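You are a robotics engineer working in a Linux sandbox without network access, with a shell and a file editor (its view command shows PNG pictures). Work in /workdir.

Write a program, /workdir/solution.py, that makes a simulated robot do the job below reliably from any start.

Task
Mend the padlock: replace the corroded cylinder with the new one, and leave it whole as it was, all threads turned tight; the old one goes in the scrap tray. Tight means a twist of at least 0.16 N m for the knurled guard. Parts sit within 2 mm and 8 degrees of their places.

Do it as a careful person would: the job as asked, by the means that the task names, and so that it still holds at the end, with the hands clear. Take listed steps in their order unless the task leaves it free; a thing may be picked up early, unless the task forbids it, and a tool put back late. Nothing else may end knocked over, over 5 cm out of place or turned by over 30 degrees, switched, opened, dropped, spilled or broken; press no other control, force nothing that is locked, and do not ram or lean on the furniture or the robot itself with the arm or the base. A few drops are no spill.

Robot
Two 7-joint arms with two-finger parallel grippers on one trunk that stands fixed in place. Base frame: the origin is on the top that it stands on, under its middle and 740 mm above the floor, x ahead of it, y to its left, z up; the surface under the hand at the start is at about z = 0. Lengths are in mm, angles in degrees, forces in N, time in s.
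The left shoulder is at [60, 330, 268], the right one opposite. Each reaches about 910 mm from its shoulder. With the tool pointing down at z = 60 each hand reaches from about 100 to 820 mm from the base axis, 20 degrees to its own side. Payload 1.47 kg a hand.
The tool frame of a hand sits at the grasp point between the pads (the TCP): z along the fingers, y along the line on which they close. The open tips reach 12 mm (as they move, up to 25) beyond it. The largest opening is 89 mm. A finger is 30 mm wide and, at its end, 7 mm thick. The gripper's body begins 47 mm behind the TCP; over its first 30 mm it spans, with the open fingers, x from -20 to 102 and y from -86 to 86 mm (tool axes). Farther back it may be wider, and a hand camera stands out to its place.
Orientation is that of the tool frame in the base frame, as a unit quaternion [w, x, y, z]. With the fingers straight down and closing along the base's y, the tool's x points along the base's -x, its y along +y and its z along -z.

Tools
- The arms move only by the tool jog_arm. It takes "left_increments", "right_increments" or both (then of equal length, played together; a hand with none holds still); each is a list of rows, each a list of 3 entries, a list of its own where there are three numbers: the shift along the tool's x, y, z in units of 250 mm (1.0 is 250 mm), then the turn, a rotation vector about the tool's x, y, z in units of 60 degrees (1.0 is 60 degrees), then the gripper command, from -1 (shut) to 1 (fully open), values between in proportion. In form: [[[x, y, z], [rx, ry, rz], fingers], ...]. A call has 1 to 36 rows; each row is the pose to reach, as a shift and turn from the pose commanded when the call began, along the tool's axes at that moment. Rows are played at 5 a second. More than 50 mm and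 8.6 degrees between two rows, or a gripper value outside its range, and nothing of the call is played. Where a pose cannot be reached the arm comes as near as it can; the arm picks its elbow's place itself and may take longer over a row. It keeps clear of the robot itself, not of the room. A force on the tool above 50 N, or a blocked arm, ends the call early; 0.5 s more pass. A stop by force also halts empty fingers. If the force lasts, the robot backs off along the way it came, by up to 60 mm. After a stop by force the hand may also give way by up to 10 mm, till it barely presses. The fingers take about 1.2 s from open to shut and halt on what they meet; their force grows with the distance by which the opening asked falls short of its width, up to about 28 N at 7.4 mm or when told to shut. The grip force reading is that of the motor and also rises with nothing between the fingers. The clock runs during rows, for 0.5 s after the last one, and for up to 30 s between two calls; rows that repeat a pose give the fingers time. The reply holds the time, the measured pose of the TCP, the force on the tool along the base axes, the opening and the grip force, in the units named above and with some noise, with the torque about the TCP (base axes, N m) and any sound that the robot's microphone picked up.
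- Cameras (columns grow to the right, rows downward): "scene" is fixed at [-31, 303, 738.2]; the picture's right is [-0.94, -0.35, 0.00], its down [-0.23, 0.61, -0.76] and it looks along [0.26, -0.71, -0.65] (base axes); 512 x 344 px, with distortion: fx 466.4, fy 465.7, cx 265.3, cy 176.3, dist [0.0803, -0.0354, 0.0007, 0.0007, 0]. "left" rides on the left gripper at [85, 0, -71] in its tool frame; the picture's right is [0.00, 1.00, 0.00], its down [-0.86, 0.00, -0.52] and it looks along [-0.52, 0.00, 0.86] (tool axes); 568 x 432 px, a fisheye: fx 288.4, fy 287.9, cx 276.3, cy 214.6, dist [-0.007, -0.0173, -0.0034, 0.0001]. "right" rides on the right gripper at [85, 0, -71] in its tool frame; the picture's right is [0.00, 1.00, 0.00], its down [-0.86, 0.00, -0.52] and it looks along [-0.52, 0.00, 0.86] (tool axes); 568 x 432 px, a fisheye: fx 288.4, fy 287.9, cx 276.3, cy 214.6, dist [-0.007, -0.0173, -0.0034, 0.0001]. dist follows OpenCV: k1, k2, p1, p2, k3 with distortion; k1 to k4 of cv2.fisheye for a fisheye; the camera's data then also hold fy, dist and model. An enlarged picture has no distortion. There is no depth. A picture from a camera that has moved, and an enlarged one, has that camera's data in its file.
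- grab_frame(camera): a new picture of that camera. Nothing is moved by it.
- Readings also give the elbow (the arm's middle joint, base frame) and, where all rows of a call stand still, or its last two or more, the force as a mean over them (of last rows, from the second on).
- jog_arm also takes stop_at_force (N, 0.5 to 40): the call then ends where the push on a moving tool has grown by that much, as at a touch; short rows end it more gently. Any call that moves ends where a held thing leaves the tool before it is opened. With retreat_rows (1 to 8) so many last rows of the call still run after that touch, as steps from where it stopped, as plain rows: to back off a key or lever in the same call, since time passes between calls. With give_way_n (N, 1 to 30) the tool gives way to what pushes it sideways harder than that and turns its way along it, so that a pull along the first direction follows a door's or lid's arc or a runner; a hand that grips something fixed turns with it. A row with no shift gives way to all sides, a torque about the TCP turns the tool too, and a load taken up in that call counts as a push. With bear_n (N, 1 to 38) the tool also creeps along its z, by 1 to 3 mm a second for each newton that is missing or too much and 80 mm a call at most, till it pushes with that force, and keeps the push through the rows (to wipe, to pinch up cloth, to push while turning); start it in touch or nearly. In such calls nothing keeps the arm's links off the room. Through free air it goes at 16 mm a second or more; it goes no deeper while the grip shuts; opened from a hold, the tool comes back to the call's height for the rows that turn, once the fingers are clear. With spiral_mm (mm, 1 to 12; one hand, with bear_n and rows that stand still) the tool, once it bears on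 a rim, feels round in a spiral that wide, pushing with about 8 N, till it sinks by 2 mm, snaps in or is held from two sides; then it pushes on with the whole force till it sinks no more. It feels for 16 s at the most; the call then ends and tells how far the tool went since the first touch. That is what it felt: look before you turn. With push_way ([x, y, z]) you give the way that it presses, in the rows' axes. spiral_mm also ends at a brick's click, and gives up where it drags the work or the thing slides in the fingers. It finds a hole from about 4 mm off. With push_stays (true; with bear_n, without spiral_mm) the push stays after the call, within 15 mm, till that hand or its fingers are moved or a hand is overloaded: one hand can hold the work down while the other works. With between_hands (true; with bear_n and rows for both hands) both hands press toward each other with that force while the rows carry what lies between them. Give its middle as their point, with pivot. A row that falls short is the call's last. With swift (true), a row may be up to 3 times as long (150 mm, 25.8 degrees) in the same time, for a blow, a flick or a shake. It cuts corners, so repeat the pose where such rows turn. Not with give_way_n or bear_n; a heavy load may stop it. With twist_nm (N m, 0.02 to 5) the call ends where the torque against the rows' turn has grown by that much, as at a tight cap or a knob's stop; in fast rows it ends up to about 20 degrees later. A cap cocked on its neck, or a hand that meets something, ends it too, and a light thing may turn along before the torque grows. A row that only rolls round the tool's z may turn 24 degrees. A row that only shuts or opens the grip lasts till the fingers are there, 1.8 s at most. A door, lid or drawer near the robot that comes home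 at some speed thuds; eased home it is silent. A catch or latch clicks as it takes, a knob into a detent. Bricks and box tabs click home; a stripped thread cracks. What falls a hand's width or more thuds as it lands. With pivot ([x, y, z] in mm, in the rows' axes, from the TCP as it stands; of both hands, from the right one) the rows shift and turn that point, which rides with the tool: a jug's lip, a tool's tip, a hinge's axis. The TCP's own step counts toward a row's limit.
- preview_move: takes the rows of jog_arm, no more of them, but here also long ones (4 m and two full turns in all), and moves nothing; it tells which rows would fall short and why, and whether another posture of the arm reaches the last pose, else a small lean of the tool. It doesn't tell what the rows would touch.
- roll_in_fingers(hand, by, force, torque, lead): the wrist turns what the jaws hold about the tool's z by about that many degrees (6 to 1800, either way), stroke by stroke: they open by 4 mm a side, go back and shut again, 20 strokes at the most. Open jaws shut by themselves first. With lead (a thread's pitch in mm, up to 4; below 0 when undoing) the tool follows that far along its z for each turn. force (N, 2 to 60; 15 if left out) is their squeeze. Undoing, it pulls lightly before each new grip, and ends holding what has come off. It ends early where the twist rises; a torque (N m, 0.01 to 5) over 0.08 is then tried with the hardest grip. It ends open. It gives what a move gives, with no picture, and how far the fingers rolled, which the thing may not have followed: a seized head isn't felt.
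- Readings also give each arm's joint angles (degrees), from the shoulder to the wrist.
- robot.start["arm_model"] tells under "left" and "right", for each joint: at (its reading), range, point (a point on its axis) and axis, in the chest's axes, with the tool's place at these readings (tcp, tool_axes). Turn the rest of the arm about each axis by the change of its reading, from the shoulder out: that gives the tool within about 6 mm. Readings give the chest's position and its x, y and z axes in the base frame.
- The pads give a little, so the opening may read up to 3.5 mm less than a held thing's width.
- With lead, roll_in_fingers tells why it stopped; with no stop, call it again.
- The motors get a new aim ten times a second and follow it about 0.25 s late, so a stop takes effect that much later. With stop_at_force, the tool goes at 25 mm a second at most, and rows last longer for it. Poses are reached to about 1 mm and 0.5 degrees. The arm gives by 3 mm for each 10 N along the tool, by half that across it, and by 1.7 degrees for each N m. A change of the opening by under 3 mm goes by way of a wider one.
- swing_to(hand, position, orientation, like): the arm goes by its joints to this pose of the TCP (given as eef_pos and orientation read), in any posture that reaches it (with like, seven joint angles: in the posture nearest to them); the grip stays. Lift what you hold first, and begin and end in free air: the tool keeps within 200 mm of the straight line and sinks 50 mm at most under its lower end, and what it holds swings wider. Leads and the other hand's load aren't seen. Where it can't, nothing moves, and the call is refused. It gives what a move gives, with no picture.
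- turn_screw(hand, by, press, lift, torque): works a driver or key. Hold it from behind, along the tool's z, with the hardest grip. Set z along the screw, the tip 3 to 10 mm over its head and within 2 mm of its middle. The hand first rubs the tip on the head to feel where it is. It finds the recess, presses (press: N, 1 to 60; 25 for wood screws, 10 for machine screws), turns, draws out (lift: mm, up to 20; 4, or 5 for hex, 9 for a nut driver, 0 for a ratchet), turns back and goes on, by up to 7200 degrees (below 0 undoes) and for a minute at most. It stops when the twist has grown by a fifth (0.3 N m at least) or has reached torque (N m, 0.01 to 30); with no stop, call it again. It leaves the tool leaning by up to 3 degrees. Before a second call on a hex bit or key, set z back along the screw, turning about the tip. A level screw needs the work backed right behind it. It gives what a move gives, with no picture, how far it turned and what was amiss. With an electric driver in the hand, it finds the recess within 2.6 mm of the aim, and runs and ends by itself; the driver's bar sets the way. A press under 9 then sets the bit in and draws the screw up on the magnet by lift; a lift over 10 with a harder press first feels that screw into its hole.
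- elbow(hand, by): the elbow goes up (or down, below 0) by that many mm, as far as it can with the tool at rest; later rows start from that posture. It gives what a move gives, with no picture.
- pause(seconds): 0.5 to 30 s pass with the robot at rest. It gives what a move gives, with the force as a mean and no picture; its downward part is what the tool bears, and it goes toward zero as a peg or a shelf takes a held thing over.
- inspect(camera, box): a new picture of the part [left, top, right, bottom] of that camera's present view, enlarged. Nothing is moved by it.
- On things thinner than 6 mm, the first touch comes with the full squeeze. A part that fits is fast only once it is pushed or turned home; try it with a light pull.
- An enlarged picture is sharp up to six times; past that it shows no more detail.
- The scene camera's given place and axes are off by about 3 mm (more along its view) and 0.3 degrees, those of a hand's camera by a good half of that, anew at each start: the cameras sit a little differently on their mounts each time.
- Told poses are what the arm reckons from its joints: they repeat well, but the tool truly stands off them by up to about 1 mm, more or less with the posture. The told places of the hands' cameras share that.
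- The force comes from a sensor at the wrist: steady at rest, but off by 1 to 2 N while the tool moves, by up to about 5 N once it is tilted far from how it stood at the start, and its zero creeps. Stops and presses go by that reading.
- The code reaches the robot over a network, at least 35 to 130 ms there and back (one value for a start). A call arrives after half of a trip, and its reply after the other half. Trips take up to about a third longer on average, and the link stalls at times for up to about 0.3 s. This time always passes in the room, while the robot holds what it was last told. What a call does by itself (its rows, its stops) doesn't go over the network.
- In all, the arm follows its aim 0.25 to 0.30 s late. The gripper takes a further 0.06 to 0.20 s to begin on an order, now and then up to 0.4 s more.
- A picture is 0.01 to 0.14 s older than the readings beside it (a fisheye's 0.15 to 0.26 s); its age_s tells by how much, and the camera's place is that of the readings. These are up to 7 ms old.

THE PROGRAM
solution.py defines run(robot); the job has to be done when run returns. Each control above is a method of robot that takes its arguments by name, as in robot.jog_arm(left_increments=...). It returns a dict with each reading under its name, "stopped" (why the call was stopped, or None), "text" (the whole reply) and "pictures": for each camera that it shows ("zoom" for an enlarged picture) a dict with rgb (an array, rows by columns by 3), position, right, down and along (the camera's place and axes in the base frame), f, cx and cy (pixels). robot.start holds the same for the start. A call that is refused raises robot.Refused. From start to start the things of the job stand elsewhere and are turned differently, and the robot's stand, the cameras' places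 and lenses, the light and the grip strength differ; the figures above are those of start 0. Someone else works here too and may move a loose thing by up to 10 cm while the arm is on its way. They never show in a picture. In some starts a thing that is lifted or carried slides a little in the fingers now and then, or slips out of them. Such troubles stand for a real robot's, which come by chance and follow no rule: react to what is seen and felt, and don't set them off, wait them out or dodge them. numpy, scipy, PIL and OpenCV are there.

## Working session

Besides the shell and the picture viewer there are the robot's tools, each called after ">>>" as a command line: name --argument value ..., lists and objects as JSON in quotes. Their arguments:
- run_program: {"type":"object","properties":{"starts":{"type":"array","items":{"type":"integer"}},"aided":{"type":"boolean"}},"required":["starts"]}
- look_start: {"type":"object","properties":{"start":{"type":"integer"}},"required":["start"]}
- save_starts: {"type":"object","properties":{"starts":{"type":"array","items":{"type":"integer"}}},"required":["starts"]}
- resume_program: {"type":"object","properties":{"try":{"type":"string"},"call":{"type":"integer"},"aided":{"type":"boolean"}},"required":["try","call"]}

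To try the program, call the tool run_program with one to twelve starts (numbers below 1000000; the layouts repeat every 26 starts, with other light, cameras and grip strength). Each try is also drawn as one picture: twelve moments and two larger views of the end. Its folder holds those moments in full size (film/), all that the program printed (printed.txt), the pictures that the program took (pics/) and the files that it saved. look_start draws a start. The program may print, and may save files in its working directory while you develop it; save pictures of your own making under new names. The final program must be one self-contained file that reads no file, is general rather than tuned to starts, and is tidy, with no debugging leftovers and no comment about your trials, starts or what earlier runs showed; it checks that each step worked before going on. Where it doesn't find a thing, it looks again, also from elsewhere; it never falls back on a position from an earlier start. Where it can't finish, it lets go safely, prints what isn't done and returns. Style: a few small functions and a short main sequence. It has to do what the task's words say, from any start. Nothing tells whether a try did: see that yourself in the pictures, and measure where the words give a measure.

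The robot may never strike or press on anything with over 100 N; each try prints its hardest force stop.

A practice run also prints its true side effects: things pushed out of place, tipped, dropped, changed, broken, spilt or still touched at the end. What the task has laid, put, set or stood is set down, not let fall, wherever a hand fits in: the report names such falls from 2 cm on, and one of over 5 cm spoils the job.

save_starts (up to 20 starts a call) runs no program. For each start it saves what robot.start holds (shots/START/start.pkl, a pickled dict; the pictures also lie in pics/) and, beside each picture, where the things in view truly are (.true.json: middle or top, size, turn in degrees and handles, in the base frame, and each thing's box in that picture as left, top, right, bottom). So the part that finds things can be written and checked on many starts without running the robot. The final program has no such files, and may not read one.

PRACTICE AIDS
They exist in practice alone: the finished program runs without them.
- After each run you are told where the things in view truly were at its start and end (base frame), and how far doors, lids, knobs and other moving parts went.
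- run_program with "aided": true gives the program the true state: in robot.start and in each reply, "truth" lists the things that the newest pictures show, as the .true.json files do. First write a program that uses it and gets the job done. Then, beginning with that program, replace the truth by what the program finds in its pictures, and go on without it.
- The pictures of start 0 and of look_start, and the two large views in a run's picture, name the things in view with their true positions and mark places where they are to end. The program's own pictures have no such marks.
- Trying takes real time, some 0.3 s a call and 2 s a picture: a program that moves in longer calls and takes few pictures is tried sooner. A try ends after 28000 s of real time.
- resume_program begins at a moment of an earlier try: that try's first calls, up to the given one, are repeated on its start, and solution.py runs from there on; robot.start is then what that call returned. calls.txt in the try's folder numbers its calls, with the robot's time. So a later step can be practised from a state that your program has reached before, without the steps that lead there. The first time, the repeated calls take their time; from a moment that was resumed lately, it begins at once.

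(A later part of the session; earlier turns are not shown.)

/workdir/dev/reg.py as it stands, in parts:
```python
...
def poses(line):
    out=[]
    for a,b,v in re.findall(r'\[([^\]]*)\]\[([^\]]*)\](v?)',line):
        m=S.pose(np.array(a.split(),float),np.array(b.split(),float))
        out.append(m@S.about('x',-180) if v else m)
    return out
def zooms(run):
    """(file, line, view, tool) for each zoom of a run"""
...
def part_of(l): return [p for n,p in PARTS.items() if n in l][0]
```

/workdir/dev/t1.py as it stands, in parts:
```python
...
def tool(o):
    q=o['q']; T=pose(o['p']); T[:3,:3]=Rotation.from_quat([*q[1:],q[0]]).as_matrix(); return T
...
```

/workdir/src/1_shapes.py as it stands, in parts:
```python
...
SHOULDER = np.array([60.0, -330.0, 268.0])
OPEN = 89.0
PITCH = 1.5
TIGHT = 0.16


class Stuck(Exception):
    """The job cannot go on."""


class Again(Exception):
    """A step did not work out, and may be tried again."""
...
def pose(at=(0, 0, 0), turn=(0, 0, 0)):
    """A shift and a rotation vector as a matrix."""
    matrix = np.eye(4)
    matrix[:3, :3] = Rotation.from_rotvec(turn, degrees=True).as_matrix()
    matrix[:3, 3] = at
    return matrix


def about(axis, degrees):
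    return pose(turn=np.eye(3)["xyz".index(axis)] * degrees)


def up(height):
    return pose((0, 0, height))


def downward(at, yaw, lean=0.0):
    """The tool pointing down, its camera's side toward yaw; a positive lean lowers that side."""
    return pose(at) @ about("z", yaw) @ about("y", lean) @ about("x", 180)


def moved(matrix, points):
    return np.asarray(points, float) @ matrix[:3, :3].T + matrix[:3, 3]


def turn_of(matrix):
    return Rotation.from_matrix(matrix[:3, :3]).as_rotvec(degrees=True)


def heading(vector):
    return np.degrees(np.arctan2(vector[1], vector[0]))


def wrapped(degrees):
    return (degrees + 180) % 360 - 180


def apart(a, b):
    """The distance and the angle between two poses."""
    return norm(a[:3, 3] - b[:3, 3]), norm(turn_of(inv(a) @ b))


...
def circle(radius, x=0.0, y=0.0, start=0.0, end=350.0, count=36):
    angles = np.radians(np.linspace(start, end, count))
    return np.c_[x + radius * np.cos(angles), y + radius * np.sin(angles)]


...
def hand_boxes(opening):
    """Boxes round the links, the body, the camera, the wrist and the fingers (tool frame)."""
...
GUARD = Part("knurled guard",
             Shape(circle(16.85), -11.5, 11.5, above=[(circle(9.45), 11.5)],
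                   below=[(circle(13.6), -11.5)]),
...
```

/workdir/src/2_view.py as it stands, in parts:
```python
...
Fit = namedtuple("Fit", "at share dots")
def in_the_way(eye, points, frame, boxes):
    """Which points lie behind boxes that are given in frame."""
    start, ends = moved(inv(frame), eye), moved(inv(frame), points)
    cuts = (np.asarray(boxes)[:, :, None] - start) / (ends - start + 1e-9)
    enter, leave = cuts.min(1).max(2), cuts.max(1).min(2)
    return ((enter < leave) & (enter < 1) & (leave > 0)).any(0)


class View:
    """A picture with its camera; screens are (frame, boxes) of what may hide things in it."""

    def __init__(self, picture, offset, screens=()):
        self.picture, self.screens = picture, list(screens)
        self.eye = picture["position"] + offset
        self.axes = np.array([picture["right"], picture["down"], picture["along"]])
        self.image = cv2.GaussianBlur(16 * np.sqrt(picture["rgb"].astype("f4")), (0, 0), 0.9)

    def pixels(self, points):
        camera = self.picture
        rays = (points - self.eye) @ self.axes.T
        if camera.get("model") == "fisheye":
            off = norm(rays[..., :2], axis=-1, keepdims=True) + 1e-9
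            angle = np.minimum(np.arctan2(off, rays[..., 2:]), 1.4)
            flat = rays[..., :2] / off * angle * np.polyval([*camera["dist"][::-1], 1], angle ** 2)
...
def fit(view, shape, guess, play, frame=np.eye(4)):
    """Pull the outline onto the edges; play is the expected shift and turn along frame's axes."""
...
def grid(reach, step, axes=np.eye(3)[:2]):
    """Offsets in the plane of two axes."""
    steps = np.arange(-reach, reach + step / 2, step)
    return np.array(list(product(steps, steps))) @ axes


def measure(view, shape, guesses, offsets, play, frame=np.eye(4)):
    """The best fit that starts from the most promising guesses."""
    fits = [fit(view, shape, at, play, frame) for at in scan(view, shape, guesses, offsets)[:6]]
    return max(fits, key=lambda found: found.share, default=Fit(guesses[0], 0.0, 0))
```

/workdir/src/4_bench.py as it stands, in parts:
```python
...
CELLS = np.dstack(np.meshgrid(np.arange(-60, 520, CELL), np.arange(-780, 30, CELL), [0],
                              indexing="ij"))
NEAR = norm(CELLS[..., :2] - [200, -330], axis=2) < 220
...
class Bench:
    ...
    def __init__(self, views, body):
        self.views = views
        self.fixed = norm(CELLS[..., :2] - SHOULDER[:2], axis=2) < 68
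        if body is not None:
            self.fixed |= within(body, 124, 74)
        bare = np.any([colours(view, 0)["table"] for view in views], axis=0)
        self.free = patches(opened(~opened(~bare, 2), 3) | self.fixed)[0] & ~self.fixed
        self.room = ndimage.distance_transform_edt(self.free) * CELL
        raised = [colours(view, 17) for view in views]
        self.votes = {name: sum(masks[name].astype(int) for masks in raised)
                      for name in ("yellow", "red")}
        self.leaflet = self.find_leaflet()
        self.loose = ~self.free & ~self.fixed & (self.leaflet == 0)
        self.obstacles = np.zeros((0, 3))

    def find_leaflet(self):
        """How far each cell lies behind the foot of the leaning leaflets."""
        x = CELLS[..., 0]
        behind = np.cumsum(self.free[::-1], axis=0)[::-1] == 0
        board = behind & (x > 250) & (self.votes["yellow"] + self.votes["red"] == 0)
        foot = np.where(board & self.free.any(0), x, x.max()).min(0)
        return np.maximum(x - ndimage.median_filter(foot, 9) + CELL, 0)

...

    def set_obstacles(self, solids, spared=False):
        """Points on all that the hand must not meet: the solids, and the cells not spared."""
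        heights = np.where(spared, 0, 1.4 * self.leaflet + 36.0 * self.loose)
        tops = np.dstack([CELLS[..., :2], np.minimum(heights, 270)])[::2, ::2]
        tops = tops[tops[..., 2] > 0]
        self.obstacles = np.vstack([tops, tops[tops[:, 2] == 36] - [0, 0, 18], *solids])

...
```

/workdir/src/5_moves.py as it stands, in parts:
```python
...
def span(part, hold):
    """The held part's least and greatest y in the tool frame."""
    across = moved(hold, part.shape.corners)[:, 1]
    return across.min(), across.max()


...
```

View /workdir/runs/016_start11/film.png

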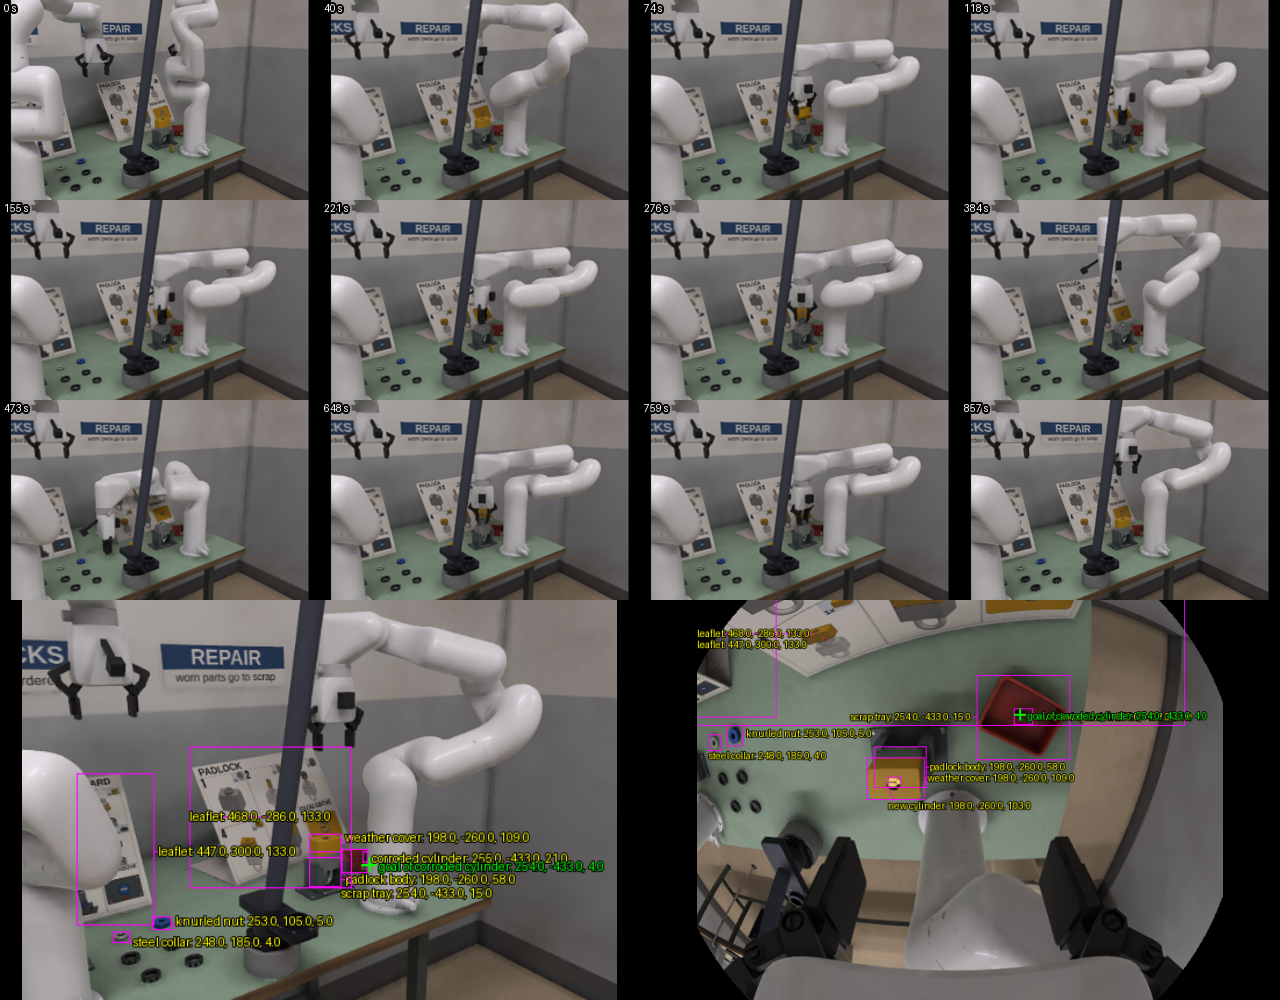

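```bash
cd /workdir/dev && cat > t8.py <<'E'
from reg import *
rows=[]
for run in ('016_start3','016_start6','016_start11'):
    for f,l,v,t in zooms(run):
        if ' hold ' not in l: continue
        part=part_of(l); h,ch=poses(l); h[1,3]=-sum(S.span(part,h) if 0 else (0,0))+ (h[1,3] if abs(h[1,3])>1.5 else 0)
        at=t@h@S.inv(ch); at=S.pose(-t[:3,1]*((S.inv(t)@at)[1,3]-h[1,3]))@at
        guesses=[S.pose(at[:3, 3], tip * t[:3, 1]) @ S.pose(-at[:3, 3]) @ at for tip in range(-24, 25, 4)]
        a=S.measure(v,part.shape,guesses,S.grid(14,.8,t[:3,[0,2]].T),S.HELD,t)
        old=max(a,S.fit(v,part.shape,at,S.HELD,t),key=lambda f:f.share)
        ray=a.at[:3,3]-v.eye; ray/=S.norm(ray)
        b=max((S.fit(v,part.shape,S.pose(d*ray)@st,S.HELD,t) for st in (at,a.at) for d in (-4,-2,0,2,4)),key=lambda f:f.share)
        r=lambda m:np.r_[(S.inv(t)@m)[:3,3],S.turn_of(S.inv(t)@m@S.inv(h))]
        rows.append((old.share,b.share,S.apart(old.at,b.at)[0]))
        if min(old.share,b.share)<0.73 or S.apart(old.at,b.at)[0]>1: print(run[-2:],f,part.name[:5],h[:3,3],l.split()[-2],'|',r(old.at),round(old.share,2),'|',r(b.at),round(b.share,2))
rows=np.array(rows); print(len(rows),rows.mean(0).round(3).tolist(),rows.min(0).round(2).tolist())
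E
python3 t8.py
```

```text
t3 048 weath [ 0.6  0.  12.5] 0.75 | [ 0.4  0.1 12.5  0.1 -0.   0.2] 0.73 | [ 0.3  0.1 12.6  0.1 -0.1  0.1] 0.75
t3 244 new c [-1.2  0.  24.2] 0.66 | [-0.4  0.1 23.7 -0.  -0.7  0.8] 0.69 | [-1.   0.2 24.5 -0.  -0.3  1.4] 0.75
t3 481 weath [-0.3  0.  19. ] 0.7 | [-0.6 -0.  19.3  0.1 -0.   0.3] 0.72 | [-0.4  0.1 19.1  0.1  0.1  0.2] 0.77
t6 460 weath [-0.4  0.  12.9] 0.71 | [-0.4 -0.1 13.  -0.2  0.2 -0.3] 0.69 | [-0.5 -0.1 13.1 -0.2  0.1 -0.3] 0.72
11 212 knurl [ 3.4  0.  19.1] 0.72 | [ 1.8 -0.1 19.5 -0.1  0.1  0.4] 0.68 | [ 1.6 -0.2 19.7 -0.2 -0.1  0.6] 0.7
66 [0.81, 0.825, 0.203] [0.68, 0.7, 0.0]
```

```bash
cd /workdir && mkdir -p dev/v16 && cp src/* dev/v16/ && python3 - <<'E'
import re
def sub(path, old, new, count=1):
    s=open(path).read()
    assert s.count(old)>=1, (path, old)
    open(path,'w').write(s.replace(old,new) if count==0 else s.replace(old,new,count))
p='src/1_shapes.py'
sub(p,'''class Stuck(Exception):
    """The job cannot go on."""


''','')
sub(p,'''TIGHT = 0.16
''','''TIGHT = 0.16
SEEN = 0.55
''')
sub(p,'circle(16.85)','circle(16.9)')
p='src/2_view.py'
sub(p,'''    """A picture with its camera; screens are (frame, boxes) of what may hide things in it."""

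    def __init__(self, picture, offset, screens=()):
        self.picture, self.screens = picture, list(screens)
        self.eye = picture["position"] + offset
        self.axes = np.array([picture["right"], picture["down"], picture["along"]])
''','''    """A picture and its camera's pose; screens are (frame, boxes) that may hide things in it."""

    def __init__(self, picture, camera, screens=()):
        self.picture, self.screens = picture, list(screens)
        self.eye, self.axes = camera[:3, 3], camera[:3, :3].T
''')
sub(p,'''    return max(fits, key=lambda found: found.share, default=Fit(guesses[0], 0.0, 0))
''','''    fits.append(fit(view, shape, guesses[0], play, frame))
    return max(fits, key=lambda found: found.share)
''')
E
cat > src/3_arm.py <<'E'
# ---------------------------------------------------------------- the arm

def line(a, b, step=30.0):
    """Poses on the straight way from a to b, short enough to be rows."""
    distance, angle = apart(a, b)
    count = int(max(distance / step, angle / 7.5)) + 1
    turn = turn_of(b @ inv(a))
    return [pose(a[:3, 3] + (b - a)[:3, 3] * s, turn * s) @ pose(-a[:3, 3]) @ a
            for s in np.arange(1, count + 1) / count]


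def polar(tool):
    """A tool pose as radius and bearing from the shoulder, height, wrist roll and lean."""
    out = tool[:3, 3] - SHOULDER
    roll = wrapped(heading(tool[:3, 1]) + 90 - heading(out))
    return np.array([norm(out[:2]), heading(out), tool[2, 3], roll,
                     -np.degrees(np.arcsin(tool[2, 0]))])


def from_polar(radius, bearing, height, roll=0.0, lean=0.0):
    at = moved(about("z", bearing), [radius, 0, height]) + [*SHOULDER[:2], 0]
    return downward(at, bearing + roll, lean)


def arc(a, b):
    """Poses on the way from a to b that leads round the arm's own column."""
    start, end = polar(a), polar(b)
    radial, bearing, rise, roll, lean = end - start
    length = norm([radial, np.radians(bearing) * max(start[0], end[0]), rise])
    count = int(max(length / 30, norm([bearing + roll, lean]) / 7)) + 1
    return [from_polar(*start + (end - start) * k / count) for k in range(1, count)] + [b]


def wrist_room(tool):
    """How far the wrist stays from the shoulder; the elbow cannot fold much under 125 mm."""
    out = moved(tool, [0, 0, -247]) - SHOULDER
    along = out @ tool[:3, 2]
    return np.hypot(along, norm(out - along * tool[:3, 2]) - 76)


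def swing(robot, hand, tool, **options):
    x, y, z, w = Rotation.from_matrix(tool[:3, :3]).as_quat().tolist()
    return robot.swing_to(hand=hand, position=tool[:3, 3].tolist(), orientation=[w, x, y, z],
                          **options)


class Arm:
    """The right arm: its readings, its moves, its camera and the part that it holds."""

    def __init__(self, robot):
        self.robot, self.opening = robot, OPEN
        self.part = self.hold = None
        self.camera = pose((85, 0, -71), (0, -31.13, 0)) @ about("z", 90)
        self.lens = robot.grab_frame(camera="right")["pictures"]["right"]
        self.note(robot.start)

    def note(self, reply):
        w, x, y, z = reply["right_orientation"]
        self.at = pose(reply["right_eef_pos"], Rotation.from_quat([x, y, z, w]).as_rotvec(True))
        self.force = np.array(reply.get("right_mean force", reply["right_ft_force"]))
        self.twist = reply["right_ft_torque"][2]
        self.width, self.stopped = reply["right_grip_width"], reply["stopped"]
        self.time, self.reply = reply["time_s"], reply  # DEV
        if self.part and self.width < 12:
            part, self.part = self.part, None
            raise Again(f"the {part.name} slipped out of the fingers")

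    def rows(self, poses):
        fingers = float(np.clip(2 * self.opening / OPEN - 1, -1, 1))
        steps = [inv(self.at) @ tool for tool in poses]
        return [[(step[:3, 3] / 250).tolist(), (turn_of(step) / 60).tolist(), fingers]
                for step in steps]

    def jog(self, poses, **options):
        """Pass through the poses; tells whether the end was reached without a stop."""
        while poses:
            poses = line(self.at, poses[0], 40) + poses[1:]
            self.note(self.robot.jog_arm(right_increments=self.rows(poses[:20]), **options))
            if self.stopped and "as much as was asked" not in self.stopped:  # DEV
                log(self, "stop:", self.stopped[:100])  # DEV
            if self.stopped:
                self.rest()
                return False
            poses = poses[20:]
        return True

    def go(self, tool, step=30.0, **options):
        return self.jog(line(self.at, tool, step), **options)

    def rest(self):
        self.note(self.robot.pause(seconds=0.5))

    def touch(self, depth, force=3):
        """Go down gently by this much at most; tells whether something was met."""
        return not self.go(up(-depth) @ self.at, 2, stop_at_force=force)

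    def settle(self, tool):
        """Take up what the joints lag behind their aim."""
        for _ in range(4):
            distance, angle = apart(self.at, tool)
            if distance < 0.35 and angle < 0.35:
                break
            self.go(pose(0.4 * (self.at - tool)[:3, 3]) @ tool)

    def fingers(self, opening):
        self.opening = min(opening, OPEN)
        self.jog([self.at])

    def release(self, gap=14):
        self.part = None
        self.fingers(self.width + gap)

    def load(self):
        """The box round the held part in the tool frame, if there is one."""
        if not self.part:
            return []
        corners = moved(self.hold, self.part.shape.corners)
        return [[corners.min(0), corners.max(0)]]

    def reaches(self, poses):
        rows = self.rows(poses[::-1][::len(poses) // 30 + 1][::-1])
        try:
            return "fall short" not in self.robot.preview_move(right_increments=rows)["text"]
        except self.robot.Refused:
            return False

    def view(self, picture):
        screens = [(self.at, boxes) for boxes in (hand_boxes(self.width)[5:], self.load())]
        return View(picture, self.at @ self.camera, screens[:2 if self.part else 1])

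    def look(self):
        self.rest()
        return self.view(self.robot.grab_frame(camera="right")["pictures"]["right"])

    def zoom(self, point, radius):
        """An enlarged picture of a ball round the point."""
        self.rest()
        whole, size = self.view(self.lens), np.array(self.lens["rgb"].shape[1::-1])
        half = max(40, self.lens["f"] * radius / norm(point - whole.eye))
        middle = np.clip(whole.pixels(point), 0, size)
        box = np.r_[np.maximum(middle - half, 0), np.minimum(middle + half, size)].astype(int)
        picture = self.robot.inspect(camera="right", box=box.tolist())["pictures"]["zoom"]
        if picture["along"] @ whole.axes[2] < 0.9995:  # DEV
            log(self, "RE-AIMED", box)  # DEV
        return self.view(picture)

    def calibrate(self):
        """Find how the camera sits on its mount, from where it sees the open fingers."""
        view = self.zoom(self.at[:3, 3], 57)
        view.screens.clear()
        guesses = [pose(depth * view.axes[2]) @ self.at for depth in (0, -4, 4)]
        found = measure(view, Fingers, guesses, grid(5, 0.5, view.axes[:2]), [3, 3, 3, 0, 0, 0],
                        self.at)
        if found.share > 0.8:
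            self.camera = inv(found.at) @ self.at @ self.camera
        log(self, "camera", self.camera[:3, 3] - [85, 0, -71], found.share)  # DEV
        return found.share > 0.8


def log(arm, *words):  # DEV
    np.set_printoptions(suppress=True, precision=1, linewidth=200)  # DEV
    words = [f"{w[:3, 3]}{(turn_of(w) if w[2, 2] > -0.7 else turn_of(w @ about('x', 180))).round(1)}{'v' * bool(w[2, 2] <= -0.7)}" if getattr(w, "shape", 0) == (4, 4) else round(w, 2) if isinstance(w, float) else w for w in words]  # DEV
    with open("log.txt", "a") as file:  # DEV
        print(f"{arm.time:.0f}", *words, file=file)  # DEV
# DEV
# DEV
E
python3 - <<'E'
def sub(path, old, new, count=1):
    s=open(path).read()
    assert s.count(old)>=1, (path, old)
    open(path,'w').write(s.replace(old,new) if count==0 else s.replace(old,new,count))
p='/workdir/src/4_bench.py'
sub(p,'''        self.leaflet = self.find_leaflet()
''','''        self.beyond = np.cumsum(self.free[::-1], axis=0)[::-1] == 0
        self.leaflet = self.find_leaflet()
''')
sub(p,'''        behind = np.cumsum(self.free[::-1], axis=0)[::-1] == 0
        board = behind & (x > 250)''','''        board = self.beyond & (x > 250)''')
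sub(p,'''    def set_obstacles(self''','''    def taken_by(self, part, at):
        """The cells round a part, and those that it hides in the nearest view."""
        eye = min((view.eye for view in self.views), key=lambda eye: norm(eye - at[:3, 3]))
        box = [part.shape.low - 5, part.shape.high + 5]
        hidden = in_the_way(eye, CELLS.reshape(-1, 3), at, [box]).reshape(NEAR.shape)
        return hidden | (norm(CELLS[..., :2] - at[:2, 3], axis=2) < norm(part.shape.high) + 8)

    def set_obstacles(self''')
E
cat runs/016_start6/calls.txt | tail -3; grep -h "left the tool" -r runs/*/printed.txt | cut -c1-200 | head
```

```text
432 644.4 s inspect
433 644.5 s preview_move
434 647.1 s jog_arm
280 stop: stopped in row 9 (right hand): the held thing left the tool; the commanded pose is now the measured one
277 stop: stopped in row 7 (right hand): the held thing left the tool; the commanded pose is now the measured one
339 stop: stopped in row 1 (right hand): the held thing left the tool; the commanded pose is now the measured one
```

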